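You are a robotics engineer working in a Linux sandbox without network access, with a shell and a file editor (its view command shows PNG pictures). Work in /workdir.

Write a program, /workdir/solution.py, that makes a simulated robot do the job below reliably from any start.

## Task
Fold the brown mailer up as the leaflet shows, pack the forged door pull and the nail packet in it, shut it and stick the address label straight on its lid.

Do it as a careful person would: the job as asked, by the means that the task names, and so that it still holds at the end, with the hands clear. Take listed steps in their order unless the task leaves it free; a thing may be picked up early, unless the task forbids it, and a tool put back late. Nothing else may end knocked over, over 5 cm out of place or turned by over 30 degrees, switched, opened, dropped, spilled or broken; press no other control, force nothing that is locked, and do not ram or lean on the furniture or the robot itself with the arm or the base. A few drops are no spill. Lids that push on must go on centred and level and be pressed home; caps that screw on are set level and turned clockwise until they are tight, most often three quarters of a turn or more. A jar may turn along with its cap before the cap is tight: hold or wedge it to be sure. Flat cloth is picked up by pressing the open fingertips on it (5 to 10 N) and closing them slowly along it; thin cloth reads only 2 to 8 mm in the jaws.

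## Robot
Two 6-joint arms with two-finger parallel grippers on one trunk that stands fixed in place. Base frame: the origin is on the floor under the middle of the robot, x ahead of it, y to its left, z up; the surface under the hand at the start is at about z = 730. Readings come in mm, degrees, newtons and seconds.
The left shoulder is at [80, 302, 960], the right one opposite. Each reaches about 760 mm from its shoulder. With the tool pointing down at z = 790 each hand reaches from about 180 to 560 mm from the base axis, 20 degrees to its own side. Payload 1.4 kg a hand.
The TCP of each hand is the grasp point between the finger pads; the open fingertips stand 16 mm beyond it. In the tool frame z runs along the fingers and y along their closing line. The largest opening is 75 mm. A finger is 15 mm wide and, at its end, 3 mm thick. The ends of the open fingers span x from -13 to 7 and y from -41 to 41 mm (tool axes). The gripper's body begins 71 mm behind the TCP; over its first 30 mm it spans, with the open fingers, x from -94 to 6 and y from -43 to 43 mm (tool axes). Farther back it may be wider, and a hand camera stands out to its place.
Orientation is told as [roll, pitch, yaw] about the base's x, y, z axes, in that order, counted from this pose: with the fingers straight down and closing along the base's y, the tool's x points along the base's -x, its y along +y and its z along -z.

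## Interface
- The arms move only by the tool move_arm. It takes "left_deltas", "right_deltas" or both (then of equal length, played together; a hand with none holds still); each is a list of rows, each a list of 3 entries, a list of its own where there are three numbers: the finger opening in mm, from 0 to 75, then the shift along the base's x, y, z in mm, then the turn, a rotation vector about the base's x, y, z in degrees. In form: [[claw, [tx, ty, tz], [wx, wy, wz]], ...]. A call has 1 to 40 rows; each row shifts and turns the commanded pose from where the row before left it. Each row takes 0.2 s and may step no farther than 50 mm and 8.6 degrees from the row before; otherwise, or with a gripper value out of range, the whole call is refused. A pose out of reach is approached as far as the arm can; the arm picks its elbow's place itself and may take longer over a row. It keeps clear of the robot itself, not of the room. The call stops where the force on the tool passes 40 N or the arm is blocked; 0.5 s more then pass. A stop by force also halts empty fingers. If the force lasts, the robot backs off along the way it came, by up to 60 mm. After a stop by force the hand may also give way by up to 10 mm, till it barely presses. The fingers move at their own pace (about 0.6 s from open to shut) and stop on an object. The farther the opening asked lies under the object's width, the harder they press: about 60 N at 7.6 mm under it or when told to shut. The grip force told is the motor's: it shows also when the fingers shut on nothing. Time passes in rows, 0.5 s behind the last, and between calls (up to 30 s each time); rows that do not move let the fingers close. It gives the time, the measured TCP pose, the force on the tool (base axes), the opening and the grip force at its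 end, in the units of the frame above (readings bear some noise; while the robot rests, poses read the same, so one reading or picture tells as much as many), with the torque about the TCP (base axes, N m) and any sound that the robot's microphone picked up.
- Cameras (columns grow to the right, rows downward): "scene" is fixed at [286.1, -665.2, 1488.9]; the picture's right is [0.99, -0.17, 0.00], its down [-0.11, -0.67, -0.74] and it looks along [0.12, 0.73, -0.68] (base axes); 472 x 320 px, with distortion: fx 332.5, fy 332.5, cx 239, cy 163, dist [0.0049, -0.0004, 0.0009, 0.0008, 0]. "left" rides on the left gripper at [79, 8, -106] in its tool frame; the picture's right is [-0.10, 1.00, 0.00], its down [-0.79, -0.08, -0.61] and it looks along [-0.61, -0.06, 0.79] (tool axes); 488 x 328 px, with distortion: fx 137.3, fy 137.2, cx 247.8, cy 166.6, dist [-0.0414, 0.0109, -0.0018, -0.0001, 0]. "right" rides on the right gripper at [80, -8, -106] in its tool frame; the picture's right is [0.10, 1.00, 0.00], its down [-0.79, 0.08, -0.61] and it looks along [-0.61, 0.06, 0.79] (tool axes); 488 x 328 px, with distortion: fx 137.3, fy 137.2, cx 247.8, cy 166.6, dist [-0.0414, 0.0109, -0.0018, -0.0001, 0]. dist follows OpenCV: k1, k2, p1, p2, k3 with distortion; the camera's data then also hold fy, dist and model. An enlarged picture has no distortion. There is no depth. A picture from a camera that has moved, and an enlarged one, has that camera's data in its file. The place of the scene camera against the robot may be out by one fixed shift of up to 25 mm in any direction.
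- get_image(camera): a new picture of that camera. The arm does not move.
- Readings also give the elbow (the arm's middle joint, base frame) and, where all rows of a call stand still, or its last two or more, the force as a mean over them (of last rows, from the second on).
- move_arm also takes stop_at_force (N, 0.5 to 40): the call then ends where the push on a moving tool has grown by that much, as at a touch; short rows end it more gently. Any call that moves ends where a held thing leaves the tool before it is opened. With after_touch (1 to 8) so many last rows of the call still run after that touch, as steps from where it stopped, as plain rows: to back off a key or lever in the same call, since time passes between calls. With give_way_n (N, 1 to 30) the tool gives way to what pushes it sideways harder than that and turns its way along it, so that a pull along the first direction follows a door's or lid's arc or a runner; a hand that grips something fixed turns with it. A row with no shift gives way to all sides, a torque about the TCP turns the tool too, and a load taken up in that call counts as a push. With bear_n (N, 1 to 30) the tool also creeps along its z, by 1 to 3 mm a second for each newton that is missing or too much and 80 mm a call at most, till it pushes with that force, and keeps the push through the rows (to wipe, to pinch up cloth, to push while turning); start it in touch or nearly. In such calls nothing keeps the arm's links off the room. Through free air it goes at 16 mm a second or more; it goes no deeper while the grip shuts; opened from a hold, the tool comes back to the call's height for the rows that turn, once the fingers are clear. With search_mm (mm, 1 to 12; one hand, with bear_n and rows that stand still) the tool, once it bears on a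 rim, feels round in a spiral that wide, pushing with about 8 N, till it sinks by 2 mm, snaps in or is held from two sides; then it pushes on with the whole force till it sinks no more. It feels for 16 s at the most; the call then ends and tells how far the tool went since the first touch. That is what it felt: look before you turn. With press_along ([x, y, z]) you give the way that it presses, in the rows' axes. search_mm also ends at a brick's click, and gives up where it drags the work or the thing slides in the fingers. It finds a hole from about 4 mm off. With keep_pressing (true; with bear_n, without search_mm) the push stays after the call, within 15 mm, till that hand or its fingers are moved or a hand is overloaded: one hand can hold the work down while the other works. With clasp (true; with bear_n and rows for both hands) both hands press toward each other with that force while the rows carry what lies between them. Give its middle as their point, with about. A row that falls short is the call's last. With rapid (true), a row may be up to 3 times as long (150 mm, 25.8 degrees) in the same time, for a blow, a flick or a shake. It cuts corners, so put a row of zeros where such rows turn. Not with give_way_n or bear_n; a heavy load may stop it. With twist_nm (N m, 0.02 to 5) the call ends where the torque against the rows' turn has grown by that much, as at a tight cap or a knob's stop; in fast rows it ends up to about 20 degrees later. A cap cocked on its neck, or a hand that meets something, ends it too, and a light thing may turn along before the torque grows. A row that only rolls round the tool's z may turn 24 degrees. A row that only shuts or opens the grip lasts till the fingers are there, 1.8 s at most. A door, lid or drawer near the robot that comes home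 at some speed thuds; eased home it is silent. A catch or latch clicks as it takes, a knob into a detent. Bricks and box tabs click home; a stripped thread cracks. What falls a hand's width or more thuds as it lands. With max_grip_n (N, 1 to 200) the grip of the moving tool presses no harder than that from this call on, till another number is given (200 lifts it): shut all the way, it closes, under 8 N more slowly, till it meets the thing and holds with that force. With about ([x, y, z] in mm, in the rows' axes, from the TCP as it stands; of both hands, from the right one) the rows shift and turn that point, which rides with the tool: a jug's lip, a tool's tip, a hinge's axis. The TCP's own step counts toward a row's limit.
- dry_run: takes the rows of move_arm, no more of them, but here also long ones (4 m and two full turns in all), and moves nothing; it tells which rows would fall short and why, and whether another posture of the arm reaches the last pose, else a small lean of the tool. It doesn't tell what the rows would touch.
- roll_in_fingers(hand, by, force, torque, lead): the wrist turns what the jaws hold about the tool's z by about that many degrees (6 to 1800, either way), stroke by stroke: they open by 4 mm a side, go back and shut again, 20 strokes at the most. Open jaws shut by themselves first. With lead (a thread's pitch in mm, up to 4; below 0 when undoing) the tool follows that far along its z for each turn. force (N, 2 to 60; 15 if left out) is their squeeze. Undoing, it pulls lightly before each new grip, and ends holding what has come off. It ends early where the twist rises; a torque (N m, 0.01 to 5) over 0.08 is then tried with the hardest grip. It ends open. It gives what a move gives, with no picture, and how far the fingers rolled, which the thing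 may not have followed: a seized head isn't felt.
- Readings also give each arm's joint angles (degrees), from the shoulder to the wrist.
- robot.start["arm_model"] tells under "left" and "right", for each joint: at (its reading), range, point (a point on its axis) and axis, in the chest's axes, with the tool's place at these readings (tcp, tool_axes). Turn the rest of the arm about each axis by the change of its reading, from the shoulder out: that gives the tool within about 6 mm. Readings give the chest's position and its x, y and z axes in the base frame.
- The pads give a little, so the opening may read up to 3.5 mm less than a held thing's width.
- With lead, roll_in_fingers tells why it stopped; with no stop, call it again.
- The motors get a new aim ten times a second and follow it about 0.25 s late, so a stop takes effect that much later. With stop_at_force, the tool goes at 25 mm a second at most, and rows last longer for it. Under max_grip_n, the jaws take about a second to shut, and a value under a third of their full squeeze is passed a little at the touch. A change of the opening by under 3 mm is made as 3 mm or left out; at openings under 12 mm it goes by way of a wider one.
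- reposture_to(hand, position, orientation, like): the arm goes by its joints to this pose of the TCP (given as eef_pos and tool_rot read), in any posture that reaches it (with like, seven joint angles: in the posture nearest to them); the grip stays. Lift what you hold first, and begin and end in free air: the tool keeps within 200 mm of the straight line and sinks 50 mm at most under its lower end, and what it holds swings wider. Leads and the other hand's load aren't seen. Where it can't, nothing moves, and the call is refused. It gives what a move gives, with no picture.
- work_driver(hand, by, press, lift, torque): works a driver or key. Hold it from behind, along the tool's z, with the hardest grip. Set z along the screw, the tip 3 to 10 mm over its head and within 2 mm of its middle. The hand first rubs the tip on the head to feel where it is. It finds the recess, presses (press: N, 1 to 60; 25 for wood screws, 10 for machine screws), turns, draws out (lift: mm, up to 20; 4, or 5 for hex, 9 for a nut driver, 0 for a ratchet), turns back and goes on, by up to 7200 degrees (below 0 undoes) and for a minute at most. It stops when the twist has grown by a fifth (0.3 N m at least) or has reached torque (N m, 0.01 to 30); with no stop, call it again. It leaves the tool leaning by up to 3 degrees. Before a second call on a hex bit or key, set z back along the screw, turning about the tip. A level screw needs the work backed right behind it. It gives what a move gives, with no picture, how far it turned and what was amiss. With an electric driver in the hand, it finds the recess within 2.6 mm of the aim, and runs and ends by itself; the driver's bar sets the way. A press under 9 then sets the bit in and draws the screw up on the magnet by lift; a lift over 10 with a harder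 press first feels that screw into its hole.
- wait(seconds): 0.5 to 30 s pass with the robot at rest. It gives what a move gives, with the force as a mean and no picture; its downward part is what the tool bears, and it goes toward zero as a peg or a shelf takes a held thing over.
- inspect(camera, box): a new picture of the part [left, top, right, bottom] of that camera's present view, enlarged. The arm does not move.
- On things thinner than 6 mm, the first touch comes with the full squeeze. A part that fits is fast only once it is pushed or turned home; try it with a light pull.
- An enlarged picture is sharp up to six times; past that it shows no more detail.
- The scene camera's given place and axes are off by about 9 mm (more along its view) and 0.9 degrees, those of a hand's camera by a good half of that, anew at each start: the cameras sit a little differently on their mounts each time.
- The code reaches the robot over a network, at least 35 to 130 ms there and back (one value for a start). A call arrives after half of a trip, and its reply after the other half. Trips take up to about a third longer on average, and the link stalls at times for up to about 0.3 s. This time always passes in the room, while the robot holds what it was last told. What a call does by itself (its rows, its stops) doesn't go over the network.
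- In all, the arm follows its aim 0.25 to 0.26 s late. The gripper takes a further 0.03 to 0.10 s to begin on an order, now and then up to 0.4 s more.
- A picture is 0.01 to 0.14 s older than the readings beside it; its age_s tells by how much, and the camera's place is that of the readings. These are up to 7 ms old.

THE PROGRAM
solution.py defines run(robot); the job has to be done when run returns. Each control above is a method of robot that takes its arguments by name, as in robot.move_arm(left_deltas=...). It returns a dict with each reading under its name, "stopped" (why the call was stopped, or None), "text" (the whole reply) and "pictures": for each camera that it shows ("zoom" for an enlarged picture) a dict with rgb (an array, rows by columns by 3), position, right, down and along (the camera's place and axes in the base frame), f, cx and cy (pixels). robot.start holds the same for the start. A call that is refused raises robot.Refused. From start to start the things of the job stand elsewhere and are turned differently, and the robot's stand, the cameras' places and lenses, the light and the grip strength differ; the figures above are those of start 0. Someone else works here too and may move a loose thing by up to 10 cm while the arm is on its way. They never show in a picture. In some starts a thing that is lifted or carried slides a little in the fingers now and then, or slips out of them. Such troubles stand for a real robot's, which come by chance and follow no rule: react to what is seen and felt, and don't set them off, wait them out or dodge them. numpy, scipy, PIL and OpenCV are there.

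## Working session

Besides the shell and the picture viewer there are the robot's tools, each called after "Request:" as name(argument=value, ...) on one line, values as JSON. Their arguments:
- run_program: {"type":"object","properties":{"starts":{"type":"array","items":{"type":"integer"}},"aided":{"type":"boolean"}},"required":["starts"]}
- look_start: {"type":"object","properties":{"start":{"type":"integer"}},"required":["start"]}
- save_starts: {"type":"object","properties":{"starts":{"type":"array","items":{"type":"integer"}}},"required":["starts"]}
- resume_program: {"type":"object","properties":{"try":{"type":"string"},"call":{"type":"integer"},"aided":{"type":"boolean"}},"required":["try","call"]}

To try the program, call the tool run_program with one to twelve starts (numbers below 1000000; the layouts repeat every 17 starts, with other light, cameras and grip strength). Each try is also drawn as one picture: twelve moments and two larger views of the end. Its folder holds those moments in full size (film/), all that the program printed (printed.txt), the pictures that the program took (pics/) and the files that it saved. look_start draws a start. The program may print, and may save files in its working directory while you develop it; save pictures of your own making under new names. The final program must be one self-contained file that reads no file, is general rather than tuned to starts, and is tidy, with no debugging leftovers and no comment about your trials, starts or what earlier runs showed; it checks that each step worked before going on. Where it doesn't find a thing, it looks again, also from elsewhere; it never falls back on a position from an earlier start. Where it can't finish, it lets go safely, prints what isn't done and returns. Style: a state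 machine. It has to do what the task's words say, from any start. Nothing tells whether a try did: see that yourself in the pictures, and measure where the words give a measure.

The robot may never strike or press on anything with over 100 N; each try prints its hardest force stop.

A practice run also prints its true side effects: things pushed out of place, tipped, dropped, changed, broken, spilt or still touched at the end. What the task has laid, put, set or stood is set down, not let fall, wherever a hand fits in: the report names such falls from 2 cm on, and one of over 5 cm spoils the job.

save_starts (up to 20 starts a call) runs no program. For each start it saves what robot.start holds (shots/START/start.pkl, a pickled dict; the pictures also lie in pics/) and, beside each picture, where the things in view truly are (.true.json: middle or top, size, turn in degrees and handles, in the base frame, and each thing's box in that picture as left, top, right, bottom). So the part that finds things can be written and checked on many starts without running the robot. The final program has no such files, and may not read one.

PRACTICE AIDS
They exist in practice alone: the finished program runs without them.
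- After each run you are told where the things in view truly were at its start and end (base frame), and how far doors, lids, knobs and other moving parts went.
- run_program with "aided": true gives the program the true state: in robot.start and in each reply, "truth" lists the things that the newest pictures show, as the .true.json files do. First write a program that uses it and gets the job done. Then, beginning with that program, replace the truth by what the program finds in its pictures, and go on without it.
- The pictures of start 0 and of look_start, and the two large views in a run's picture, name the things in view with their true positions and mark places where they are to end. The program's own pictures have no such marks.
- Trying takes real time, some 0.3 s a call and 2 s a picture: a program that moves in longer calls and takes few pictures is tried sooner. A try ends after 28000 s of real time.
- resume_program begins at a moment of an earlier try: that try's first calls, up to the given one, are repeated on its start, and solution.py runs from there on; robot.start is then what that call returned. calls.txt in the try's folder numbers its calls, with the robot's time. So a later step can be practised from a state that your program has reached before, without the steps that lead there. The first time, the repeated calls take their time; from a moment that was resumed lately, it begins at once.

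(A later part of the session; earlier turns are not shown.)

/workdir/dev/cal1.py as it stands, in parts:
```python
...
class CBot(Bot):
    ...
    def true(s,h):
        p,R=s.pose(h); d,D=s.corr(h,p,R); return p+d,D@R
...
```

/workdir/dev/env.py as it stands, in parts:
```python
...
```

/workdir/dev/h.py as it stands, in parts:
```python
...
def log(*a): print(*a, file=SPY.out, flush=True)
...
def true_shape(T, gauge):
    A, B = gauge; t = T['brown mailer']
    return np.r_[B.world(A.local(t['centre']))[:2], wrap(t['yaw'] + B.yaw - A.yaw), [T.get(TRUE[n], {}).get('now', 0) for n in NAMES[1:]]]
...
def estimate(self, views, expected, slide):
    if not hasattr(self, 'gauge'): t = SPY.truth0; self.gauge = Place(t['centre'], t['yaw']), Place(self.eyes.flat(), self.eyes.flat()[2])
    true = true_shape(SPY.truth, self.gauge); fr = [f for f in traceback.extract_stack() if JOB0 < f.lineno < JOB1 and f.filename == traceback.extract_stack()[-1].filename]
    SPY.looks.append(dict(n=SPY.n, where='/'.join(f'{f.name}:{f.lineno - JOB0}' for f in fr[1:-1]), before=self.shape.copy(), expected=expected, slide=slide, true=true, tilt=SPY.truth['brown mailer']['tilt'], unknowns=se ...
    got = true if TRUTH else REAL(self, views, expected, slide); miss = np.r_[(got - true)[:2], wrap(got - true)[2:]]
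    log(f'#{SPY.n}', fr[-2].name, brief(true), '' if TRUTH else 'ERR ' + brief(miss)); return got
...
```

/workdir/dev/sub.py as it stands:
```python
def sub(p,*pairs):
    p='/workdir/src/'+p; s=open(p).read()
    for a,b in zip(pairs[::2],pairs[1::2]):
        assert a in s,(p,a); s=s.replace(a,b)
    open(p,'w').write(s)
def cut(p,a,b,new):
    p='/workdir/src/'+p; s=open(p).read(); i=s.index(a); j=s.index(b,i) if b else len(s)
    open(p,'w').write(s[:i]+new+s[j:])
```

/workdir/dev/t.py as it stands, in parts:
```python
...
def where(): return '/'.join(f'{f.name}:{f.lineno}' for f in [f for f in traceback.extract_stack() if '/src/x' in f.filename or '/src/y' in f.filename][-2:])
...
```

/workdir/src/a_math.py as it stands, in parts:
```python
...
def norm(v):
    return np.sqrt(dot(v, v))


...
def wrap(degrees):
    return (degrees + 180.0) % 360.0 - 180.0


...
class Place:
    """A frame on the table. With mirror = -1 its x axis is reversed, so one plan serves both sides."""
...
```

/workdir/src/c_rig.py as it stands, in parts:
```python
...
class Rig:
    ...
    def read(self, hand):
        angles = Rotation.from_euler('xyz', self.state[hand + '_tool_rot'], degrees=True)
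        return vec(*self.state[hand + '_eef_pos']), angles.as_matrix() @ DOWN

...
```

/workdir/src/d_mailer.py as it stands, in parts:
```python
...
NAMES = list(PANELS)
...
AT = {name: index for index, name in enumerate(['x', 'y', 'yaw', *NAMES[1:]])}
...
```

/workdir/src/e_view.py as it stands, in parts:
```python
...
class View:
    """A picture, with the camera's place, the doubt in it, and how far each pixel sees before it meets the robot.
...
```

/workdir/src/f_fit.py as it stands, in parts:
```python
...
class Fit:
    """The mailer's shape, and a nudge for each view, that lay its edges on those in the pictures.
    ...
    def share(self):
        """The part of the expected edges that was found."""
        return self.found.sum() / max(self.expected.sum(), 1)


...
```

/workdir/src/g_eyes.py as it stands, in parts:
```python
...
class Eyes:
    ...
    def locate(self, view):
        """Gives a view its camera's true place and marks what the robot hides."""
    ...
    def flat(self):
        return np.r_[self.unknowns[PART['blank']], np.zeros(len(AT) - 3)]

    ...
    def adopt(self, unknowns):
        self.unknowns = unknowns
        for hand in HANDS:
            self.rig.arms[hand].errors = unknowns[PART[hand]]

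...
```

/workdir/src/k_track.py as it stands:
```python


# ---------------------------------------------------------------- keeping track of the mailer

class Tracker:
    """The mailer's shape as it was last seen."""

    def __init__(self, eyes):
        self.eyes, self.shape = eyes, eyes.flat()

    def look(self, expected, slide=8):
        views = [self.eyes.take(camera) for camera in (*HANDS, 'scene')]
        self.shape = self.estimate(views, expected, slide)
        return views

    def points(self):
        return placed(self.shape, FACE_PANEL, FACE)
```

```bash
cd /workdir && cat src/e_view.py src/f_fit.py
```

```text
# ---------------------------------------------------------------- pictures

BENCH = grid(np.arange(280, 580, 12), np.arange(-400, 450, 12), [TABLE])


class View:
    """A picture, with the camera's place, the doubt in it, and how far each pixel sees before it meets the robot.
    A nudge is a shift and a turn of the camera."""

    def __init__(self, picture, camera, rig):
        self.camera, self.rgb = camera, picture['rgb']
        self.focus, self.centre = vec(picture['f'], picture.get('fy', picture['f'])), vec(picture['cx'], picture['cy'])
        self.distortion = vec(*picture.get('dist', [0] * 5))
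        self.position, self.axes = vec(*picture['position']), vec(picture['right'], picture['down'], picture['along']).T
        if camera in HANDS:
            p, R = rig.read(camera)
            self.joints, self.position, self.axes = rig.joints(camera), (self.position - p) @ R, R.T @ self.axes
        self.mount = self.position, turn(turn_of(self.axes))
        self.arms = {h: (rig.joints(h), rig.width(h)) for h in HANDS}
        self.load = ZERO
        self.doubt = self.depth = self.card = self.wood = None
        red, green, blue = np.log(cv2.GaussianBlur(self.rgb.astype(np.float32), (0, 0), 0.8) + 2).transpose(2, 0, 1)
        self.light, self.red, self.yellow = (red + green) / 2, red - green, green - blue
        self.gloom = np.percentile(self.light, 90) - 1.5

    def pixels(self, points, nudge=np.zeros(6)):
        seen = (points - self.position - nudge[..., None, :3]) @ (turn(nudge[..., 3:]) @ self.axes)
        x, y = (np.where(seen[..., 2] > 0.35 * norm(seen), seen[..., k], 1e4) / np.maximum(seen[..., 2], 1)
                for k in (0, 1))
        k1, k2, p1, p2, _ = self.distortion
        r2 = np.minimum(x * x + y * y, 9)
        scale = 1 + r2 * (k1 + k2 * r2) + 2 * (p1 * y.clip(-3, 3) + p2 * x.clip(-3, 3))
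        return np.stack([x * scale + p2 * r2, y * scale + p1 * r2], -1) * self.focus + self.centre

    def rays(self, pixels):
        flat = cv2.undistortPoints(((pixels - self.centre) / self.focus).reshape(-1, 1, 2), np.eye(3), self.distortion)
        return unit(np.c_[flat[:, 0], np.ones(len(flat))] @ self.axes.T).reshape(*pixels.shape[:-1], 3)

    def mask(self, centres, radii):
        rows, columns = self.light.shape
        rays = self.rays(grid(np.arange(1.5, rows, 4), np.arange(1.5, columns, 4))[:, ::-1])
        along = rays @ (centres - self.position).T
        meets = (along > 0) & (norm(centres - self.position) ** 2 - along ** 2 < radii ** 2)
        depth = np.where(meets, along, 1e4).min(1).reshape(-1, len(np.arange(1.5, columns, 4)))
        self.depth = cv2.resize(depth.astype(np.float32), (columns, rows), interpolation=cv2.INTER_NEAREST)

    def tint(self, wood):
        """Tells card from wood by colour: about 1 on card, and 0 or less on wood and all else."""
        light = sample(np.where(self.depth < 1e4, np.nan, self.light), self.pixels(BENCH))
        self.wood = vec(np.nanmedian(np.r_[light, self.gloom + 1.3]), *wood)
        red, yellow = self.red - wood[0], self.yellow - wood[1]
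        brown = np.clip((0.6 * red + 0.5 * yellow) / 0.068, -0.1, 1.25)
        self.card = (brown * np.clip((0.13 - abs(0.83 * red - 0.55 * yellow)) / 0.06, 0, 1)).astype(np.float32)


def sample(image, pixels):
    """An image's values at these pixels; not a number outside it."""
    at = pixels.reshape(-1, 2).clip(-9, 9999).astype(np.float32)
    at = np.r_[at, np.zeros((-len(at) % 1024 + 1024, 2), np.float32)].reshape(-1, 1024, 2)
    values = cv2.remap(image, at, None, cv2.INTER_LINEAR, borderValue=[np.nan] * 4)
    return values.reshape(-1, *image.shape[2:])[:pixels.size // 2].reshape(*pixels.shape[:-1], *image.shape[2:])


# ---------------------------------------------------------------- finding the mailer in pictures

# Points on the mailer's edges that one view shows: which of RIM they are, their place on the flat blank, the way
# out across the edge as the view sees it, and whether more card lies behind them.
Edges = namedtuple('Edges', 'index flat across backed')


def first_panel(origin, targets, R, t, skip):
    """The nearest panel, but for `skip`, on the ray through each target, and how far behind the target it lies."""
    start, way = apply(inverse(R), origin - t), np.einsum('pji,nj->npi', R, unit(targets - origin))
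    far = -start[:, 2] / np.where(abs(way[..., 2]) < 1e-6, 1e-6, way[..., 2])
    panels = np.arange(len(R))
    meets = (panel_at((start + far[..., None] * way).clip(-999, 999)) == panels) & (far > 0) & (panels != skip[:, None])
    far = np.where(meets, far, np.inf)
    return far.argmin(1), far.min(1) - norm(targets - origin)


def edges_of(view, shape, anywhere=False):
    R, t = frames(shape)
    own = R[RIM_PANEL]
    points, out, normal = apply(own, RIM) + t[RIM_PANEL], apply(own, RIM_OUT), own[..., 2]
    sight, far = unit(points - view.position), norm(points - view.position)
    across = unit(np.cross(np.cross(normal, out), sight))
    across *= np.where(dot(across, out) < 0, -1, 1)[:, None]
    face = CARD / 2 * np.clip(8 * dot(across, normal), -1, 1)[:, None]
    gap = np.maximum(2.5, 2 * far / view.focus[0])[:, None]
    _, cover = first_panel(view.position, points - 1.5 * out, R, t, RIM_PANEL)
    behind, depth = first_panel(view.position, points + face * normal + gap * across, R, t, RIM_PANEL)
    backed = np.isfinite(depth)
    flush = backed & (abs(dot(normal, R[behind, :, 2])) > cos(25)) & (depth * abs(dot(sight, normal)) < 6)
    flush |= (RIM_NEXT >= 0) & (norm(apply(R[RIM_NEXT], RIM + 8 * RIM_OUT) + t[RIM_NEXT] - points - 8 * out) < 3.5)
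    shown = (cover > -1) & (depth > -3 * gap[:, 0]) & ~flush
    shown &= anywhere | (sample(view.depth, view.pixels(points)) > far + 15)
    shown &= norm(np.cross(np.cross(normal, out), sight)) > 0.25
    return Edges(np.nonzero(shown)[0], (RIM + face * UP)[shown], across[shown], backed[shown])


def edge_strength(view, points, edges, nudge, reach):
    """How much each point's surroundings look like its edge, at offsets across it of up to about `reach` mm."""
    at, far = view.pixels(points, nudge), norm(points - view.position)
    along = unit(view.pixels(points + np.cross(edges.across, unit(points - view.position)), nudge) - at)
    normal = along[:, ::-1] * [1, -1]
    normal *= np.sign(dot(normal, view.pixels(points + edges.across, nudge) - at))[:, None]
    reach = np.clip(reach * view.focus[0] / np.median(far), 2.5, 40)
    step = max(0.5, reach / 14)
    offsets = span(reach + 8 * step, step)
    line = at[:, None] + offsets[:, None] * normal[:, None]
    card, light = (sum(sample(image, line + k * step * along[:, None]) for k in (-3, 0, 3)) / 3
                   for image in (view.card, view.light))
    card[~(sample(view.depth, line) > far[:, None] - 10)] = np.nan
    fall, shade = (-6.3 * ndimage.gaussian_filter1d(values, 2.5, order=1, truncate=2.4) for values in (card, light))
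    on_card = ndimage.minimum_filter1d(np.nan_to_num(card), 7) > 0.35
    strength = np.where(edges.backed[:, None], abs(shade) / 0.16 * on_card, fall)
    strength[np.isnan(fall)] = np.nan
    return at, normal, offsets[6:-6], strength[:, 6:-6]


def match(view, shape, nudge, reach):
    """Pairs the edges that a view should show with those that it does; a miss has no offset."""
    edges = edges_of(view, shape)
    if len(edges.index) < 3:
        return None
    at, normal, offsets, strength = edge_strength(view, placed(shape, RIM_PANEL[edges.index], edges.flat), edges,
                                                  nudge, reach)
    open_to_view = np.isfinite(strength[:, len(offsets) // 2]) & (sample(view.light, at - 2 * normal) > view.gloom)
    strength = np.nan_to_num(strength)
    before, here, after = strength[:, :-2], strength[:, 1:-1], strength[:, 2:]
    merit = np.where((here >= before) & (here > after) & (before > 0) & (after > 0) & (here > 0.35),
                     np.minimum(here, 1) * (1 - 0.6 * (offsets[1:-1] / offsets[-1]) ** 2), 0)
    best = np.arange(len(at)), merit.argmax(1)
    vertex = (before - after)[best] / np.minimum(2 * (before - 2 * here + after)[best], -1e-6)
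    offset = np.where(merit[best] > 0, offsets[1:-1][best[1]] + vertex * (offsets[1] - offsets[0]), np.nan)
    keep = open_to_view | np.isfinite(offset)
    return Edges(*[column[keep] for column in edges]), (at + offset[:, None] * normal)[keep], normal[keep]


class Fit:
    """The mailer's shape, and a nudge for each view, that lay its edges on those in the pictures.
    `spread` tells how far each entry of the shape may be from the guess."""

    def __init__(self, views, guess, spread, reach):
        self.views, self.guess, self.free = views, guess, np.nonzero(spread)[0]
        count = len(self.free)
        self.prior = np.diag(np.r_[spread[self.free] ** -2.0, np.zeros(6 * len(views))])
        self.slots = [np.arange(6) + count + 6 * k for k in range(len(views))]
        for view, slot in zip(views, self.slots):
            self.prior[np.ix_(slot, slot)] = np.linalg.inv(view.doubt)
        self.change, self.shape, self.nudges = np.zeros(len(self.prior)), guess.copy(), np.zeros((len(views), 6))
        while True:
            self.matches = [match(view, self.shape, nudge, reach) for view, nudge in zip(views, self.nudges)]
            for _ in range(3):
                self.improve(reach)
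            if reach < 3:
                break
            reach *= 0.75
        self.doubt = np.zeros(len(guess))
        self.doubt[self.free] = np.sqrt(np.diag(np.linalg.inv(self.evidence + self.prior)))[:count]

    def improve(self, reach):
        count = len(self.free)
        self.evidence, pull = np.zeros_like(self.prior), self.prior @ self.change
        self.expected, self.found = np.zeros((2, len(self.views), len(NAMES)))
        shapes = self.shape + 0.05 * np.r_[np.zeros((1, len(self.shape))), np.eye(len(self.shape))[self.free]]
        for k, (view, nudge, pairs) in enumerate(zip(self.views, self.nudges, self.matches)):
            if pairs is None:
                continue
            edges, targets, normal = pairs
            points = placed(shapes, RIM_PANEL[edges.index], edges.flat)
            miss = dot(np.r_[view.pixels(points, nudge), view.pixels(points[0], nudge + 0.05 * np.eye(6))] - targets,
                       normal)
            slope, miss = np.nan_to_num(miss[1:] - miss[0]).T / 0.05, np.nan_to_num(miss[0], nan=999)
            scale = view.focus[0] / norm(points[0] - view.position)
            noise = np.hypot(0.7, 0.6 * scale) * np.where(edges.backed, 1.5, 1)
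            trust = 1 / (1 + (miss / np.maximum(noise, reach * scale / 5)) ** 2) ** 1.5
            weight = trust / (2 * noise) ** 2 / max(1, reach / 4)
            slot = np.r_[np.arange(count), self.slots[k]]
            self.evidence[np.ix_(slot, slot)] += slope.T @ (slope * weight[:, None])
            pull[slot] += slope.T @ (weight * miss)
            self.expected[k], self.found[k] = (np.bincount(RIM_PANEL[edges.index], values, len(NAMES))
                                               for values in (None, abs(miss) < 1.5 * noise))
        self.change -= np.linalg.solve(self.evidence + self.prior, pull)
        self.shape[self.free] = self.guess[self.free] + self.change[:count]
        self.nudges = self.change[count:].reshape(-1, 6)

    def share(self):
        """The part of the expected edges that was found."""
        return self.found.sum() / max(self.expected.sum(), 1)


def search(views, shape, moves, width):
    """Scores shifts and turns of the whole mailer by how far card lies inside its outline and none outside."""
    score, yaws = np.zeros(len(moves)), np.unique(moves[:, 2])
    for view in views:
        edges = edges_of(view, shape, anywhere=True)
        pick = np.nonzero(~edges.backed)[0]
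        pick = pick[::len(pick) // 90 + 1]
        points = placed(shape, RIM_PANEL[edges.index[pick]], edges.flat[pick]) - shape[:3] * [1, 1, 0]
        blur = cv2.GaussianBlur(view.card, (0, 0), 0.4 * width * view.focus[0] / norm(
            view.position - vec(*shape[:2], TABLE)))
        blur[view.depth < 1e4] = np.nan
        for yaw in yaws:
            rows = moves[:, 2] == yaw
            origins = (shape[:3] + moves[rows])[:, None] * [1, 1, 0]
            inside, outside = (sample(blur, view.pixels(origins + (points + k * edges.across[pick]) @ Rz(yaw).T))
                               for k in (-width, width))
            score[rows] += np.nan_to_num(np.minimum(inside, 1 - outside) - 0.25).sum(1)
    return score
```

```bash
cd /workdir && cat src/g_eyes.py; cat dev/env.py; cat b tr pv | head -40
```

```text
# ---------------------------------------------------------------- the cameras, and what is wrong with the arms

# The unknowns of the calibration: both arms' errors, the scene camera's nudge, and the flat blank's pose.
PART = {'left': slice(0, 30), 'right': slice(30, 60), 'scene': slice(60, 66), 'blank': slice(66, 69)}
USUAL = np.r_[USUAL_ERRORS, USUAL_ERRORS, np.zeros(9)]
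SPREAD = np.r_[ERROR_SPREAD, ERROR_SPREAD, [14] * 3, [0.8] * 3, 25, 25, 5]


class Eyes:
    """Takes pictures and knows from where. The flat blank is the pattern on which arms and cameras are measured."""

    def __init__(self, rig):
        self.rig, self.wood, self.discord = rig, {}, {}
        self.unknowns, self.covariance = USUAL.copy(), np.diag(SPREAD ** 2)

    def camera_pose(self, view, unknowns):
        errors, (position, axes) = unknowns[..., PART[view.camera]], view.mount
        if view.camera == 'scene':
            return position + errors[..., :3], turn(errors[..., 3:]) @ axes
        p, R = self.rig.arms[view.camera].truly(view.joints, errors, view.load)
        return p + apply(R, position + errors[..., MOUNT][..., :3]), R @ turn(errors[..., MOUNT][..., 3:]) @ axes

    def looseness(self, view):
        """The doubt that stays in a camera's place: the play in its arm's joints, and their give under a load."""
        doubt = np.diag([0.35] * 3 + [0.04] * 3) ** 2
        if view.camera == 'scene':
            return doubt
        arm = self.rig.arms[view.camera]
        _, _, A, P = arm.forward(view.joints)
        slack = abs(arm.errors[PLAY]) * (abs(arm.torques(view.joints)[0]) < 0.08)
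        joints = vec(0.05, 0.06, 0.06, 0.12, 0.12, 0.25) * (3 if view.load.any() else 1) + slack
        moves = np.c_[np.radians(np.cross(A, view.position - P)), A] * joints[:, None]
        return doubt + moves.T @ moves

    def locate(self, view):
        """Gives a view its camera's true place and marks what the robot hides."""
        view.position, view.axes = self.camera_pose(view, self.unknowns)
        view.doubt = self.looseness(view)
        centres, radii = [], []
        for hand, (q, width) in view.arms.items():
            arm = self.rig.arms[hand]
            q = arm.bent(q, arm.errors, view.load if hand == view.camera else ZERO)
            P = arm.forward(q)[3]
            centres += [arm.cover(q, width), np.linspace(P[1], P[2], 7), np.linspace(P[2], P[3], 7)]
            radii += [RADII + (2 if hand == view.camera else 6), np.full(14, 48)]
        centres, radii = np.concatenate(centres), np.concatenate(radii)
        apart = norm(centres - view.position) > radii + 45
        view.mask(centres[apart], radii[apart])
        if view.camera not in self.wood:
            self.wood[view.camera] = self.wood_colour([view], BENCH)
        view.tint(self.wood[view.camera])
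        return view

    @staticmethod
    def wood_colour(views, points):
        colours = np.concatenate([sample(np.dstack([view.red, view.yellow, view.depth]), view.pixels(points))
                                  for view in views])
        colours = colours[(colours[:, 2] > 9000) & (colours[:, 1] > 0.1), :2]
        if len(colours) < 20:
            return vec(0.16, 0.26)
        near = norm(colours[::7, None] - colours) < 0.02
        return colours[near[near.sum(1).argmax()]].mean(0)

    def take(self, camera):
        view = View(self.rig.robot.get_image(camera=camera)['pictures'][camera], camera, self.rig)
        if camera in HANDS and norm(self.rig.force(camera)) > 12:
            view.load = self.rig.force(camera)
        return self.locate(view)

    def vantage(self, hand, target, far, side, high=55):
        """A free pose from which a hand's camera sees a point, from about this azimuth and elevation."""
        arm = self.rig.arms[hand]
        options = grid(span(90, 15), span(24, 8), span(180, 20), (0.82, 1, 1.2))
        sight = Rz(side + options[:, 0]) @ Ry(90 - high - options[:, 1])
        R = sight @ Rz(options[:, 2]) @ DOWN @ Ry(14)
        p = target + far * options[:, 3:] * sight[..., 2] - R @ vec(80, 0, -106)
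        q, room = arm.solve(p, R)
        cost = (norm(options[:, :2] / (30, 12)) + 5 * abs(options[:, 3] - 1) + norm(q - self.rig.joints(hand)) / 150
                + (20 - room).clip(0) / 8)
        order = np.nonzero(room > 10)[0][np.argsort(cost[room > 10])]
        for first in range(0, len(order), 200):
            some = order[first:first + 200]
            for k in some[self.rig.gaps(hand, q[some], 75).min(-1) > 3][:1]:
                return Goal(p[k], R[k], 75, ZERO, ZERO)
        raise Trouble(f'no place for the {hand} hand to look from')

    def on_blank(self, view):
        """A camera's pose in the blank's frame, and its slopes by the unknowns."""
        unknowns = self.unknowns + 0.01 * np.r_[np.zeros((1, len(USUAL))), np.eye(len(USUAL))]
        position, axes = self.camera_pose(view, unknowns)
        blank = unknowns[:, PART['blank']]
        back = Rz(-blank[:, 2])
        position, axes = apply(back, position - blank * [1, 1, 0]), back @ axes
        return position[0], axes[0], np.c_[position[1:] - position[0], turn_of(axes[1:] @ axes[0].T)].T / 0.01

    def flat(self):
        return np.r_[self.unknowns[PART['blank']], np.zeros(len(AT) - 3)]

    def find_blank(self, views):
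        """Searches the whole bench for the flat blank; gives the view that shows it best."""
        guess = shape_of(x=380, y=40)
        moves = grid(span(210, 14), span(240, 14), np.arange(-180, 180, 6))
        scores = [search([view], guess, moves, 14) for view in views]
        best = np.argmax([score.max() for score in scores])
        self.unknowns[PART['blank']] = guess[:3] + moves[scores[best].argmax()]
        return views[best]

    def sight(self, view, covariance):
        """Measures a camera's pose on the blank; gives it with its doubt, or None."""
        to_blank = np.kron(np.eye(2), Rz(-self.flat()[2]))
        slopes = to_blank.T @ self.on_blank(view)[2]
        loose = self.locate(view).doubt
        view.doubt = 4 * loose + slopes @ covariance @ slopes.T
        sweep = np.c_[np.eye(3), np.radians(np.cross(UP * (TABLE - view.position[2]), np.eye(3)))]
        reach = np.clip(6 + 1.6 * np.sqrt(np.trace(sweep @ view.doubt @ sweep.T)), 8, 45)
        fit = Fit([view], self.flat(), np.zeros(len(AT)), reach)
        if fit.found.sum() < 25 or fit.share() < 0.5:
            return None
        nudge, evidence = fit.nudges[0], fit.evidence + np.diag([1e-4] * 3 + [1e-3] * 3)
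        return (to_blank[:3, :3] @ (view.position + nudge[:3] - self.flat()[:3] * [1, 1, 0]),
                to_blank[:3, :3] @ turn(nudge[3:]) @ view.axes, to_blank @ (np.linalg.inv(evidence) + loose) @ to_blank.T)

    def adjust(self, sightings, mean, prior, rounds):
        """Sets the unknowns by the sightings and by what was known before; gives their covariance."""
        for step in range(rounds):
            information, pull = prior, prior @ (self.unknowns - mean)
            for view, (position, axes, doubt) in sightings.items():
                at, turned, slopes = self.on_blank(view)
                miss, weight = np.r_[at - position, turn_of(turned @ axes.T)], np.linalg.inv(doubt)
                self.discord[view] = miss @ weight @ miss
                weight /= np.sqrt(1 + self.discord[view] / 10) if step else 1
                information, pull = information + slopes.T @ weight @ slopes, pull + slopes.T @ weight @ miss
            self.unknowns = self.unknowns - np.linalg.solve(information, pull)
        self.adopt(self.unknowns)
        return np.linalg.inv(information)

    def adopt(self, unknowns):
        self.unknowns = unknowns
        for hand in HANDS:
            self.rig.arms[hand].errors = unknowns[PART[hand]]

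    def calibrate(self, views, least):
        """Measures each view on the blank in turn, and then all once more. What it finds is kept only if
        at least so many views of each hand agree."""
        first = self.find_blank([view for view in views if view.position[2] > TABLE + 330])
        mean, covariance = self.unknowns.copy(), self.covariance.copy()
        covariance[-3:], covariance[:, -3:] = 0, 0
        covariance[-3:, -3:] = np.diag(SPREAD[-3:] ** 2)
        prior, sightings, self.discord = np.linalg.inv(covariance), {}, {}
        order = sorted(views, key=lambda view: (view is not first, view.camera == 'scene', -view.position[2]))
        for view in order:
            sighting = self.sight(view, covariance)
            if sighting:
                sightings[view] = sighting
                covariance = self.adjust(sightings, mean, prior, 2)
        sightings = {view: self.sight(view, covariance) for view in order}
        sightings = {view: sighting for view, sighting in sightings.items() if sighting}
        covariance = self.adjust(sightings, mean, prior, 4)
        if all(sum(view.camera == hand and self.discord[view] < 20 for view in sightings) >= least for hand in HANDS):
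            self.covariance = covariance
            return True
        self.adopt(mean)
        return False
"""offline environment: exec this"""
import pickle, json, glob, os, sys, time
for f in sorted(glob.glob('/workdir/src/*.py')): exec(compile(open(f).read(), f, 'exec'))
from PIL import Image, ImageDraw
np.set_printoptions(precision=1, suppress=True, linewidth=200)
def start_of(n): return pickle.load(open(f'/workdir/shots/{n}/start.pkl','rb'))
def truth_of(n):
    T={}
    for c in ['scene','left','right']:
        for t in json.load(open(f'/workdir/shots/{n}/pics/000_{c}.true.json'))['things']: T[t['name']]=t
    return T
def montage(ims,cols,path='/workdir/v/m.png',scale=1):
    w=int(max(i.shape[1] for i in ims)*scale); h=int(max(i.shape[0] for i in ims)*scale); W=Image.new('RGB',(w*min(cols,len(ims)),h*((len(ims)+cols-1)//cols)))
    for k,i in enumerate(ims): W.paste(Image.fromarray(i).resize((int(i.shape[1]*scale),int(i.shape[0]*scale)),Image.LANCZOS),((k%cols)*w,(k//cols)*h))
    W.save(path)
class Fake:
    def __init__(s,start): s.start=start
def survey_log(n): return pickle.load(open(glob.glob(f'/workdir/runs/07[23]_start{n}/log.pkl')[0],'rb'))
SURVEYED=[n for n in range(17) if n!=9]
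def views_of(L,rig,eyes):
    V=[]
    for l in L: rig.state=l['state']; V.append(eyes.locate(View(l['pic'],l['cam'],rig)))
    return V
def draw(view,shape,nudge=np.zeros(6),pairs=None,text='',up=1,img=None):
    im=cv2.resize(view.rgb if img is None else img,None,fx=up,fy=up,interpolation=cv2.INTER_CUBIC); e=edges_of(view,shape); uv=view.pixels(placed(shape,RIM_PANEL[e.index],e.flat),nudge)
    for p,b in zip(uv,e.backed): cv2.circle(im,tuple(np.rint((p+.5)*up-.5).astype(int)),int(up>1),(0,255,255) if b else (0,255,0),-1)
    if pairs is not None:
        for p in pairs[1]:
            if np.isfinite(p).all(): cv2.circle(im,tuple(np.rint((p+.5)*up-.5).astype(int)),0,(255,0,0),-1)
    cv2.putText(im,text,(3,14),0,.5,(255,255,0),1); return im
def surveyed(n):
    L=survey_log(n); rig=Rig(Fake(start_of(n))); eyes=Eyes(rig); eyes.unknowns,eyes.wood=pickle.load(open(f'/workdir/v/cal{n}.pkl','rb')); eyes.adopt(eyes.unknowns)
    T=L[-1]['all']; t=T['brown mailer']; A=Place(t['centre'],t['yaw']); B=Place(eyes.flat()[:2],eyes.flat()[2])
    truth={k:Place(B.world(A.local(T[k]['centre']))[:2],T[k]['yaw']+B.yaw-A.yaw) for k in('forged door pull','nail packet','address label')}
    return rig,eyes,views_of(L,rig,eyes),truth
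exec(open('/workdir/dev/h.py').read().split('REAL =')[0])
def load(path,spy=None):
    with open(path,'rb') as f: u=Unpk(f); u.spy=spy; return u.load()
def checkpoints(run): return sorted(int(os.path.basename(f)[3:-4]) for f in glob.glob(f'/workdir/runs/{run}/ck_*.pkl'))
def run_survey(run):
    """rig, eyes, views, truth of a whole run's survey"""
    n=checkpoints(run)[1]; ck=load(f'/workdir/runs/{run}/ck_{n}.pkl'); job=ck['job']; L=[l for l in pickle.load(open(f'/workdir/runs/{run}/log.pkl','rb')) if l['n']<=n]
    T=L[-1]['all']; t=T['brown mailer']; A=Place(t['centre'],t['yaw']); B=Place(job.eyes.flat()[:2],job.eyes.flat()[2])
    return job.rig,job.eyes,views_of(L,job.rig,job.eyes),{k:Place(B.world(A.local(T[k]['centre']))[:2],T[k]['yaw']+B.yaw-A.yaw) for k in('forged door pull','nail packet','address label')}
#!/bin/bash
# ./b [RUN CALL] ; env STOP=state, TRUTH=0/1 (act on the true mailer shape), JOB=files of the job (default src/[x-z]*.py)
cd /workdir; cat src/[a-w]*.py > solution.py; J0=$(wc -l < solution.py); cat ${JOB:-src/[xy]*.py} >> solution.py; J1=$(wc -l < solution.py); cat dev/h.py >> solution.py
if [ -n "$1" ]; then echo "RESUME=('$1',$2)" >> solution.py; else echo "RESUME=None" >> solution.py; fi
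echo "STOP='$STOP'; TRUTH=${TRUTH:-0}; JOB0=$J0; JOB1=$((J1+1))" >> solution.py; python3 -m pyflakes solution.py 2>/dev/null | head; python3 -c "import ast;ast.parse(open('solution.py').read())"
#!/bin/bash
# ./tr RUN from to : compact trace
awk -v a=$2 -v b=$3 '{n=$1; sub(/^#/,"",n); if (n+0>0) c=n+0; if (c>=a && c<=b) print}' runs/$1/trace.txt | sed 's/move_arm //; s/step:[0-9]*\///; s/ [0-9]*s / /; s/\[ */[/g; s/  */ /g; s/ $//' | tr '\n' ';'; echo
#!/usr/bin/env python3
"""./pv RUN cols scale calls... : montage of logged pictures (a call number, or a-b)"""
import sys,pickle,numpy as np,cv2
from PIL import Image
L=pickle.load(open(f'/workdir/runs/{sys.argv[1]}/log.pkl','rb')); cols,sc=int(sys.argv[2]),float(sys.argv[3]); ims=[]
for a in sys.argv[4:]:
    lo,hi=int(a.split('-')[0]),int(a.split('-')[-1])
    for l in L:
        if lo<=l['n']<=hi:
            im=cv2.resize(l['pic']['rgb'],(int(488*sc),int(328*sc)),interpolation=cv2.INTER_AREA if sc<1 else cv2.INTER_CUBIC); cv2.putText(im,f"{l['n']} {l['cam']}",(3,14),0,.45,(255,255,0),1); ims.append(im)
while len(ims)%cols: ims.append(ims[0]*0)
Image.fromarray(np.vstack([np.hstack(ims[k:k+cols]) for k in range(0,len(ims),cols)])).save('/workdir/v/m.png')
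```

```bash
cd /workdir && cat > dev/track.py <<'E'
"""offline tracker test: python3 dev/track.py RUN [from to] ; env V=1 prints every look"""
exec(open('/workdir/dev/env.py').read())
def looks_of(run):
    K=pickle.load(open(f'/workdir/runs/{run}/looks.pkl','rb')); L={l['n']:l for l in pickle.load(open(f'/workdir/runs/{run}/log.pkl','rb'))}
    job=load(f'/workdir/runs/{run}/ck_{checkpoints(run)[1]}.pkl')['job']; rig,eyes=job.rig,job.eyes
    def views(k):
        eyes.adopt(k['unknowns']); eyes.wood=k['wood']; V=[]
        for j,load_ in enumerate(k['loads']):
            l=L[k['n']-len(k['loads'])+1+j]; rig.state=l['state']; v=View(l['pic'],l['cam'],rig); v.load=load_; V.append(eyes.locate(v))
        return V
    return K,views,eyes
def diff(a,b): return np.r_[(a-b)[:2],wrap(a-b)[2:]]
def show(d,lim=4): return f'({d[0]:.1f},{d[1]:.1f},{d[2]:.1f}) '+' '.join(f"{''.join(w[0] for w in n.split())}{n[-1] if n[-1] in '+-' else n[1]}{d[AT[n]]:.0f}" for n in NAMES[1:] if abs(d[AT[n]])>lim)
def chain(run,lo=0,hi=9999,verbose=False):
    K,views,eyes=looks_of(run); T=Tracker(eyes); last=None; out=[]
    for k in K:
        if not lo<=k['n']<=hi: continue
        T.shape=k['before'].copy() if last is None else np.where(abs(k['before']-last[0])<1e-6,last[1],k['before'])
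        t0=time.process_time(); V=views(k)
        try: got=T.estimate(V,k['expected'],k['slide'])
        except Trouble as e: got=k['true'].copy(); print(k['n'],'TROUBLE',e)
        last=k['true'],got; d=diff(got,k['true']); out.append(dict(k,got=got,d=d,cpu=time.process_time()-t0,note=getattr(T,'note','')))
        if verbose: print(k['n'],k['where'].split('/')[0],show(d),out[-1]['note'],flush=True)
    return out
if __name__=='__main__' and len(sys.argv)>1:
    out=chain(sys.argv[1],*map(int,sys.argv[2:]),verbose=os.environ.get('V')); pickle.dump(out,open(f'/workdir/v/chain_{sys.argv[1]}.pkl','wb'))
    D=abs(np.array([o['d'] for o in out])); print(sys.argv[1],len(out),'cpu',round(np.mean([o['cpu'] for o in out]),1),'xy',np.percentile(norm(D[:,:2]),[50,90,100]),'yaw',np.percentile(D[:,2],[50,90,100]),'hinge max',D[:,3:].max(0).round().astype(int))
E
cat > /tmp/est0.py <<'E'

    def estimate(self, views, expected, slide):
        guess, spread = self.shape.copy(), np.r_[slide, slide, slide / 3, np.full(len(AT) - 3, 4.0)]
        for name, angle in expected.items():
            guess[AT[name]], spread[AT[name]] = angle, 15
        fit = Fit(views, guess, spread, max(slide, 12))
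        self.note = f'{fit.share():.2f} {fit.found.sum(1).astype(int)}'
        return fit.shape
E
cp src/k_track.py /tmp/k_track0.py; cat /tmp/est0.py >> src/k_track.py; export OMP_NUM_THREADS=1; python3 -c "
exec(open('dev/env.py').read()); print(NAMES[1:])"; V=1 python3 dev/track.py 077_start0 > /tmp/a.txt & python3 dev/track.py 077_start8; wait; cat /tmp/a.txt | cut -c1-110
```

```text
['front', 'back', 'lid', 'tuck', 'front ear+', 'back ear+', 'wing+', 'outer+', 'top+', 'inner+', 'front ear-', 'back ear-', 'wing-', 'outer-', 'top-', 'inner-']
077_start8 61 cpu 0.4 xy [106.9 122.  126.9] yaw [37.7 43.3 46.5] hinge max [48 53 31 53 43 17 27 12 18  7 44 21 31  8 14  6]
51 curl_lid:286 (-0.0,-1.1,-0.2)  0.83 [190 142 168]
74 curl_lid:286 (39.5,32.8,-77.6)  0.84 [197 142 170]
87 curl_lid:286 (68.7,62.9,-134.3) fr4 0.07 [13 15  7]
101 curl_lid:286 (68.0,40.5,-133.8) fr4 0.08 [20  9 17]
106 curl_lid:289 (66.5,39.4,-134.1) li-17 0.07 [12  6 11]
123 curl_lid:300 (67.6,38.7,-134.3) li5 0.06 [18  5 12]
126 front_wall:310 (66.1,38.6,-134.5) fr4 li5 0.06 [16  4 15]
142 front_wall:317 (66.7,41.2,-134.2) fr9 li6 0.07 [11 13  5]
156 front_wall:326 (68.8,41.4,-135.0) fr43 li5 o+4 0.07 [21  5  2]
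176 front_wall:330 (67.5,38.2,-134.9) li5 fe+41 o+5 fe-42 0.04 [16  7  7]
179 raise_lid:349 (68.5,36.9,-134.0) ba-38 li12 fe+40 o+5 fe-42 0.04 [17  6  7]
199 raise_lid:363 (68.5,38.2,-132.0) fr-5 ba5 li-16 tu-8 fe+40 o+6 fe-41 0.10 [48 16 28]
202 back_wall:370 (69.6,38.6,-132.4) fr-6 ba5 li-16 tu-8 fe+39 o+5 fe-41 0.10 [48 16 26]
219 back_wall:380 (71.4,36.7,-131.6) fr-6 ba6 li-4 tu-6 fe+38 o+5 fe-41 0.07 [18 12  8]
233 back_wall:383 (73.7,39.8,-131.1) fr-8 ba48 tu-6 fe+38 o+5 fe-39 0.09 [22 23  0]
253 back_wall:388 (77.9,48.9,-130.4) fr-9 ba-4 li-5 tu-6 fe+38 be+30 o+5 fe-39 be-27 0.10 [33 31 13]
256 ears:402 (52.4,72.6,-49.1) fr-10 ba-5 li-5 tu-6 fe+39 be+30 o+5 fe-39 be-27 0.10 [37 31  9]
270 ears:402 (55.7,74.2,-48.6) fr-9 ba-4 li-5 tu-6 fe+40 be+30 fe-39 be-27 0.08 [17 20 19]
278 ears:403 (54.2,75.0,-47.8) tu-6 fe+40 be+29 o+4 fe-39 be-27 0.08 [21 21 20]
291 ears:420 (51.6,80.3,-44.5) fr5 tu-6 fe+40 be+28 o+5 fe--5 be-27 0.09 [40 12 20]
305 ears:420 (51.5,82.5,-44.1) fr6 tu-6 fe+40 be+28 o+5 fe--5 0.14 [45 31 28]
313 ears:422 (49.7,79.9,-44.7) fr8 tu-6 fe+41 be+28 o+5 fe--5 0.12 [39 28 47]
316 side_wall:428 (48.2,81.1,-44.6) fr9 tu-6 fe+41 be+28 o+5 fe--4 0.12 [39 27 53]
324 side_wall:429 (47.5,76.2,-44.0) tu-6 fe+41 be+29 o+5 0.11 [35 30 26]
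331 side_wall:434 (44.9,72.6,-43.4) tu-6 fe+41 be+28 o+5 0.14 [20 33 39]
342 side_wall:444 (45.5,71.6,-42.8) li-4 tu-6 fe+41 be+28 o+7 o-8 t--18 i--8 0.14 [20 36 24]
366 side_wall:463 (45.4,67.0,-44.3) li-4 tu-5 fe+41 be+29 o+7 o-8 t-9 i--5 0.13 [24 40 65]
369 ears:402 (15.1,7.0,-49.9) li-4 tu-6 fe+41 be+29 o+7 o-8 t-8 i--6 0.13 [20 49 51]
383 ears:402 (19.5,10.1,-50.6) ba4 tu-5 fe+41 be+31 o+10 o-9 t-9 i--5 0.15 [46 47 54]
391 ears:403 (18.0,11.4,-52.0) ba4 tu-5 fe+41 be+30 o+11 o-9 t-8 i--6 0.15 [29 37 46]
404 ears:420 (17.9,8.9,-54.1) li-5 tu-5 fe+-4 be+31 o+12 o-10 t-8 i--6 0.19 [39 50 11]
418 ears:420 (18.3,7.8,-54.0) li-4 tu-5 be+6 o+12 o-10 t-8 i--6 0.18 [40 47  1]
426 ears:422 (16.3,5.9,-53.2) ba5 li-5 tu-6 be+7 o+13 o-9 t-9 i--6 0.12 [47 51  0]
429 side_wall:428 (15.8,3.2,-52.2) ba6 li-4 tu-6 be+9 w+4 o+13 o-6 t-9 i--6 0.15 [46 75  1]
437 side_wall:429 (13.7,1.8,-51.3) fr8 ba6 li-4 tu-7 be+11 w+6 o+13 o-4 t-8 i--6 0.16 [30 51  0]
444 side_wall:434 (15.8,1.3,-52.7) fr7 ba5 li-5 tu-7 be+10 w+6 o-6 t-8 i--6 0.15 [27 28 18]
455 side_wall:444 (15.4,-1.3,-54.6) fr7 ba5 li-4 tu-7 fe+-5 w+6 t+-18 i+-7 o-7 t-8 i--6 0.21 [23 43 14]
479 side_wall:463 (13.1,-0.8,-54.3) li-6 tu-7 w+7 o+4 i+-12 o-8 t-7 i--7 0.16 [55 38 57]
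482 pack:471 (73.6,55.6,-52.8) li-4 tu-7 w+7 o+5 i+-12 o-10 t-7 i--7 0.16 [66 45 45]
496 pack:471 (81.4,59.3,-54.6) li-4 tu-7 w+7 o+6 i+-12 o-10 t-7 i--6 0.14 [36 53 49]
519 pack:471 (83.9,61.0,-53.4) tu-6 w+7 o+7 i+-13 o-11 t-7 i--7 0.14 [55 41 30]
542 wing:478 (87.3,59.8,-54.0) tu-6 w+7 o+9 i+-12 o-12 t-6 i--8 0.15 [50 48 35]
550 wing:479 (89.3,61.3,-53.6) tu-6 w+8 o+6 i+-13 o-12 t-5 i--8 0.16 [48 18 58]
561 wing:491 (90.1,63.6,-51.3) li6 w+9 o+7 i+-13 w--28 o-13 t-6 i--8 0.16 [61 28 41]
575 wing:502 (87.9,69.7,-51.5) li-5 w+9 o+7 i+-13 o-14 t-5 i--9 0.21 [65 74 61]
578 wing:478 (87.8,71.0,-52.4) li-5 w+8 o+7 i+-14 o-16 t-5 i--9 0.20 [58 76 58]
586 wing:479 (87.7,72.0,-52.3) li-5 w+8 o+8 i+-14 o-16 t-5 i--9 0.19 [30 57 66]
597 wing:491 (89.2,72.1,-52.1) li-6 w+-28 o+7 i+-13 o-16 t-6 i--8 0.19 [45 49 19]
611 wing:502 (90.7,73.3,-51.5) o+7 i+-12 o-17 t-5 i--9 0.19 [65 58 71]
614 tuck:509 (54.0,27.5,-52.3) ba-5 w+-4 o+9 i+-11 o-18 t-5 i--9 0.20 [66 65 72]
628 tuck:509 (47.2,24.0,-45.8) ba-7 w+-5 o+8 i+-11 o-20 t-6 i--8 0.17 [60 50 72]
636 tuck:510 (46.9,24.4,-45.9) ba-7 li7 tu-51 w+-5 o+6 i+-11 o-20 t-6 i--8 0.15 [33 55 62]
652 tuck:522 (44.6,23.2,-46.4) ba-7 li-5 tu13 w+-6 i+-11 o-19 t-7 i--7 0.18 [82 66 73]
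655 shut:528 (83.9,65.0,-43.8) fr-5 ba-7 tu15 w+-8 i+-11 o-19 t-7 i--6 0.20 [84 73 92]
669 shut:528 (83.2,65.2,-44.1) fr-6 ba-6 li-5 tu15 w+-8 o+5 i+-11 o-18 t-6 i--8 0.17 [54 92 70]
678 shut:534 (78.0,67.8,-45.0) fr-6 ba-7 w+-8 o+5 i+-11 o-18 t-6 i--8 0.08 [10 14 49]
688 shut:538 (75.4,70.1,-43.8) fr-5 ba-6 tu9 w+-9 o+5 i+-11 o-18 t-6 i--8 0.14 [19  7 46]
694 shut:540 (76.7,73.7,-44.8) fr-5 ba-6 li-27 tu25 o+5 i+-11 w-5 o-18 t-6 i--8 0.16 [29 19 24]
704 shut:547 (78.7,78.6,-45.4) ba-4 li-4 w+-7 o+5 i+-11 w--6 o-18 t-6 i--8 0.06 [11  5 27]
077_start0 59 cpu 0.4 xy [ 83.7 110.5 116.6] yaw [ 52.2 134.1 135. ] hinge max [43 48 27 51 41 31 28 13 18 14 
```

```bash
cd /workdir && python3 - <<'E'
exec(open('/workdir/dev/sub.py').read())
sub('dev/track.py',"    def views(k):","""    t=L[max(n for n in L if n<=checkpoints(run)[1])]['all']['brown mailer']; gauge=Place(t['centre'],t['yaw']),Place(eyes.flat(),eyes.flat()[2])
    for k in K: k['true']=true_shape(L[k['n']]['all'],gauge)
    def views(k):""")
sub('dev/h.py',"true=true, tilt","true=true.copy(), tilt")
E
export OMP_NUM_THREADS=1; V=1 python3 dev/track.py 077_start0 > /tmp/a.txt & python3 dev/track.py 077_start8; wait; cat /tmp/a.txt | sed 's/:[0-9]* / /' | cut -c1-130 | tr '\n' ';'
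```

```text
077_start8 61 cpu 0.3 xy [106.9 122.  126.9] yaw [37.7 43.3 46.5] hinge max [48 53 31 53 43 17 27 12 18  7 44 21 31  8 14  6]
51 curl_lid (-0.0,-1.1,-0.2)  0.83 [190 142 168];74 curl_lid (39.5,32.8,-77.6)  0.84 [197 142 170];87 curl_lid (68.7,62.9,-134.3) fr4 0.07 [13 15  7];101 curl_lid (68.0,40.5,-133.8) fr4 0.08 [20  9 17];106 curl_lid (66.5,39.4,-134.1) li-17 0.07 [12  6 11];123 curl_lid (67.6,38.7,-134.3) li5 0.06 [18  5 12];126 front_wall (66.1,38.6,-134.5) fr4 li5 0.06 [16  4 15];142 front_wall (66.7,41.2,-134.2) fr9 li6 0.07 [11 13  5];156 front_wall (68.8,41.4,-135.0) fr43 li5 o+4 0.07 [21  5  2];176 front_wall (67.5,38.2,-134.9) li5 fe+41 o+5 fe-42 0.04 [16  7  7];179 raise_lid (68.5,36.9,-134.0) ba-38 li12 fe+40 o+5 fe-42 0.04 [17  6  7];199 raise_lid (68.5,38.2,-132.0) fr-5 ba5 li-16 tu-8 fe+40 o+6 fe-41 0.10 [48 16 28];202 back_wall (69.6,38.6,-132.4) fr-6 ba5 li-16 tu-8 fe+39 o+5 fe-41 0.10 [48 16 26];219 back_wall (71.4,36.7,-131.6) fr-6 ba6 li-4 tu-6 fe+38 o+5 fe-41 0.07 [18 12  8];233 back_wall (73.7,39.8,-131.1) fr-8 ba48 tu-6 fe+38 o+5 fe-39 0.09 [22 23  0];253 back_wall (77.9,48.9,-130.4) fr-9 ba-4 li-5 tu-6 fe+38 be+30 o+5 fe-39 be-27 0.10 [33 31 13];256 ears (52.4,72.6,-49.1) fr-10 ba-5 li-5 tu-6 fe+39 be+30 o+5 fe-39 be-27 0.10 [37 31  9];270 ears (55.7,74.2,-48.6) fr-9 ba-4 li-5 tu-6 fe+40 be+30 fe-39 be-27 0.08 [17 20 19];278 ears (54.2,75.0,-47.8) tu-6 fe+40 be+29 o+4 fe-39 be-27 0.08 [21 21 20];291 ears (51.6,80.3,-44.5) fr5 tu-6 fe+40 be+28 o+5 fe--5 be-27 0.09 [40 12 20];305 ears (51.5,82.5,-44.1) fr6 tu-6 fe+40 be+28 o+5 fe--5 0.14 [45 31 28];313 ears (49.7,79.9,-44.7) fr8 tu-6 fe+41 be+28 o+5 fe--5 0.12 [39 28 47];316 side_wall (48.2,81.1,-44.6) fr9 tu-6 fe+41 be+28 o+5 fe--4 0.12 [39 27 53];324 side_wall (47.5,76.2,-44.0) tu-6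 fe+41 be+29 o+5 0.11 [35 30 26];331 side_wall (44.9,72.6,-43.4) tu-6 fe+41 be+28 o+5 0.14 [20 33 39];342 side_wall (45.5,71.6,-42.8) li-4 tu-6 fe+41 be+28 o+7 o-8 t--18 i--8 0.14 [20 36 24];366 side_wall (45.4,67.0,-44.3) li-4 tu-5 fe+41 be+29 o+7 o-8 t-9 i--5 0.13 [24 40 65];369 ears (15.1,7.0,-49.9) li-4 tu-6 fe+41 be+29 o+7 o-8 t-8 i--6 0.13 [20 49 51];383 ears (19.5,10.1,-50.6) ba4 tu-5 fe+41 be+31 o+10 o-9 t-9 i--5 0.15 [46 47 54];391 ears (18.0,11.4,-52.0) ba4 tu-5 fe+41 be+30 o+11 o-9 t-8 i--6 0.15 [29 37 46];404 ears (17.9,8.9,-54.1) li-5 tu-5 fe+-4 be+31 o+12 o-10 t-8 i--6 0.19 [39 50 11];418 ears (18.3,7.8,-54.0) li-4 tu-5 be+6 o+12 o-10 t-8 i--6 0.18 [40 47  1];426 ears (16.3,5.9,-53.2) ba5 li-5 tu-6 be+7 o+13 o-9 t-9 i--6 0.12 [47 51  0];429 side_wall (15.8,3.2,-52.2) ba6 li-4 tu-6 be+9 w+4 o+13 o-6 t-9 i--6 0.15 [46 75  1];437 side_wall (13.7,1.8,-51.3) fr8 ba6 li-4 tu-7 be+11 w+6 o+13 o-4 t-8 i--6 0.16 [30 51  0];444 side_wall (15.8,1.3,-52.7) fr7 ba5 li-5 tu-7 be+10 w+6 o-6 t-8 i--6 0.15 [27 28 18];455 side_wall (15.4,-1.3,-54.6) fr7 ba5 li-4 tu-7 fe+-5 w+6 t+-18 i+-7 o-7 t-8 i--6 0.21 [23 43 14];479 side_wall (13.1,-0.8,-54.3) li-6 tu-7 w+7 o+4 i+-12 o-8 t-7 i--7 0.16 [55 38 57];482 pack (73.6,55.6,-52.8) li-4 tu-7 w+7 o+5 i+-12 o-10 t-7 i--7 0.16 [66 45 45];496 pack (81.4,59.3,-54.6) li-4 tu-7 w+7 o+6 i+-12 o-10 t-7 i--6 0.14 [36 53 49];519 pack (83.9,61.0,-53.4) tu-6 w+7 o+7 i+-13 o-11 t-7 i--7 0.14 [55 41 30];542 wing (87.3,59.8,-54.0) tu-6 w+7 o+9 i+-12 o-12 t-6 i--8 0.15 [50 48 35];550 wing (89.3,61.3,-53.6) tu-6 w+8 o+6 i+-13 o-12 t-5 i--8 0.16 [48 18 58];561 wing (90.1,63.6,-51.3) li6 w+9 o+7 i+-13 w--28 o-13 t-6 i--8 0.16 [61 28 41];575 wing (87.9,69.7,-51.5) li-5 w+9 o+7 i+-13 o-14 t-5 i--9 0.21 [65 74 61];578 wing (87.8,71.0,-52.4) li-5 w+8 o+7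 i+-14 o-16 t-5 i--9 0.20 [58 76 58];586 wing (87.7,72.0,-52.3) li-5 w+8 o+8 i+-14 o-16 t-5 i--9 0.19 [30 57 66];597 wing (89.2,72.1,-52.1) li-6 w+-28 o+7 i+-13 o-16 t-6 i--8 0.19 [45 49 19];611 wing (90.7,73.3,-51.5) o+7 i+-12 o-17 t-5 i--9 0.19 [65 58 71];614 tuck (54.0,27.5,-52.3) ba-5 w+-4 o+9 i+-11 o-18 t-5 i--9 0.20 [66 65 72];628 tuck (47.2,24.0,-45.8) ba-7 w+-5 o+8 i+-11 o-20 t-6 i--8 0.17 [60 50 72];636 tuck (46.9,24.4,-45.9) ba-7 li7 tu-51 w+-5 o+6 i+-11 o-20 t-6 i--8 0.15 [33 55 62];652 tuck (44.6,23.2,-46.4) ba-7 li-5 tu13 w+-6 i+-11 o-19 t-7 i--7 0.18 [82 66 73];655 shut (83.9,65.0,-43.8) fr-5 ba-7 tu15 w+-8 i+-11 o-19 t-7 i--6 0.20 [84 73 92];669 shut (83.2,65.2,-44.1) fr-6 ba-6 li-5 tu15 w+-8 o+5 i+-11 o-18 t-6 i--8 0.17 [54 92 70];678 shut (78.0,67.8,-45.0) fr-6 ba-7 w+-8 o+5 i+-11 o-18 t-6 i--8 0.08 [10 14 49];688 shut (75.4,70.1,-43.8) fr-5 ba-6 tu9 w+-9 o+5 i+-11 o-18 t-6 i--8 0.14 [19  7 46];694 shut (76.7,73.7,-44.8) fr-5 ba-6 li-27 tu25 o+5 i+-11 w-5 o-18 t-6 i--8 0.16 [29 19 24];704 shut (78.7,78.6,-45.4) ba-4 li-4 w+-7 o+5 i+-11 w--6 o-18 t-6 i--8 0.06 [11  5 27];077_start0 59 cpu 0.3 xy [ 83.7 110.5 116.6] yaw [ 52.2 134.1 135. ] hinge max [43 48 27 51 41 31 28 13 18 14 42 27 28 20 18  9];Traceback (most recent call last):
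  File "<stdin>", line 2, in <module>
  File "<string>", line 2, in sub
FileNotFoundError: [Errno 2] No such file or directory: '/workdir/src/dev/track.py'
```

```bash
cd /workdir && python3 - <<'E' && export OMP_NUM_THREADS=1 && (V=1 python3 dev/track.py 077_start0 > /tmp/a.txt & python3 dev/track.py 077_start8; wait; tail -1 /tmp/a.txt)
exec(open('/workdir/dev/sub.py').read())
sub('../dev/track.py',"    def views(k):","""    t=L[max(n for n in L if n<=checkpoints(run)[1])]['all']['brown mailer']; gauge=Place(t['centre'],t['yaw']),Place(eyes.flat(),eyes.flat()[2])
    for k in K: k['true']=true_shape(L[k['n']]['all'],gauge)
    def views(k):""")
sub('../dev/h.py',"true=true, tilt","true=true.copy(), tilt")
E
```

```text
077_start8 61 cpu 0.4 xy [ 2.3  6.  15.9] yaw [0.7 1.3 3.1] hinge max [13 23  8 15 42 24 10  7 29 53 35 24  9  4 26 43]
077_start0 59 cpu 0.4 xy [1.8 3.1 5.9] yaw [0.3 0.9 1.5] hinge max [ 9  5  8 13 41 26  9  7 30 55 38 32  8 12 34 50]
```

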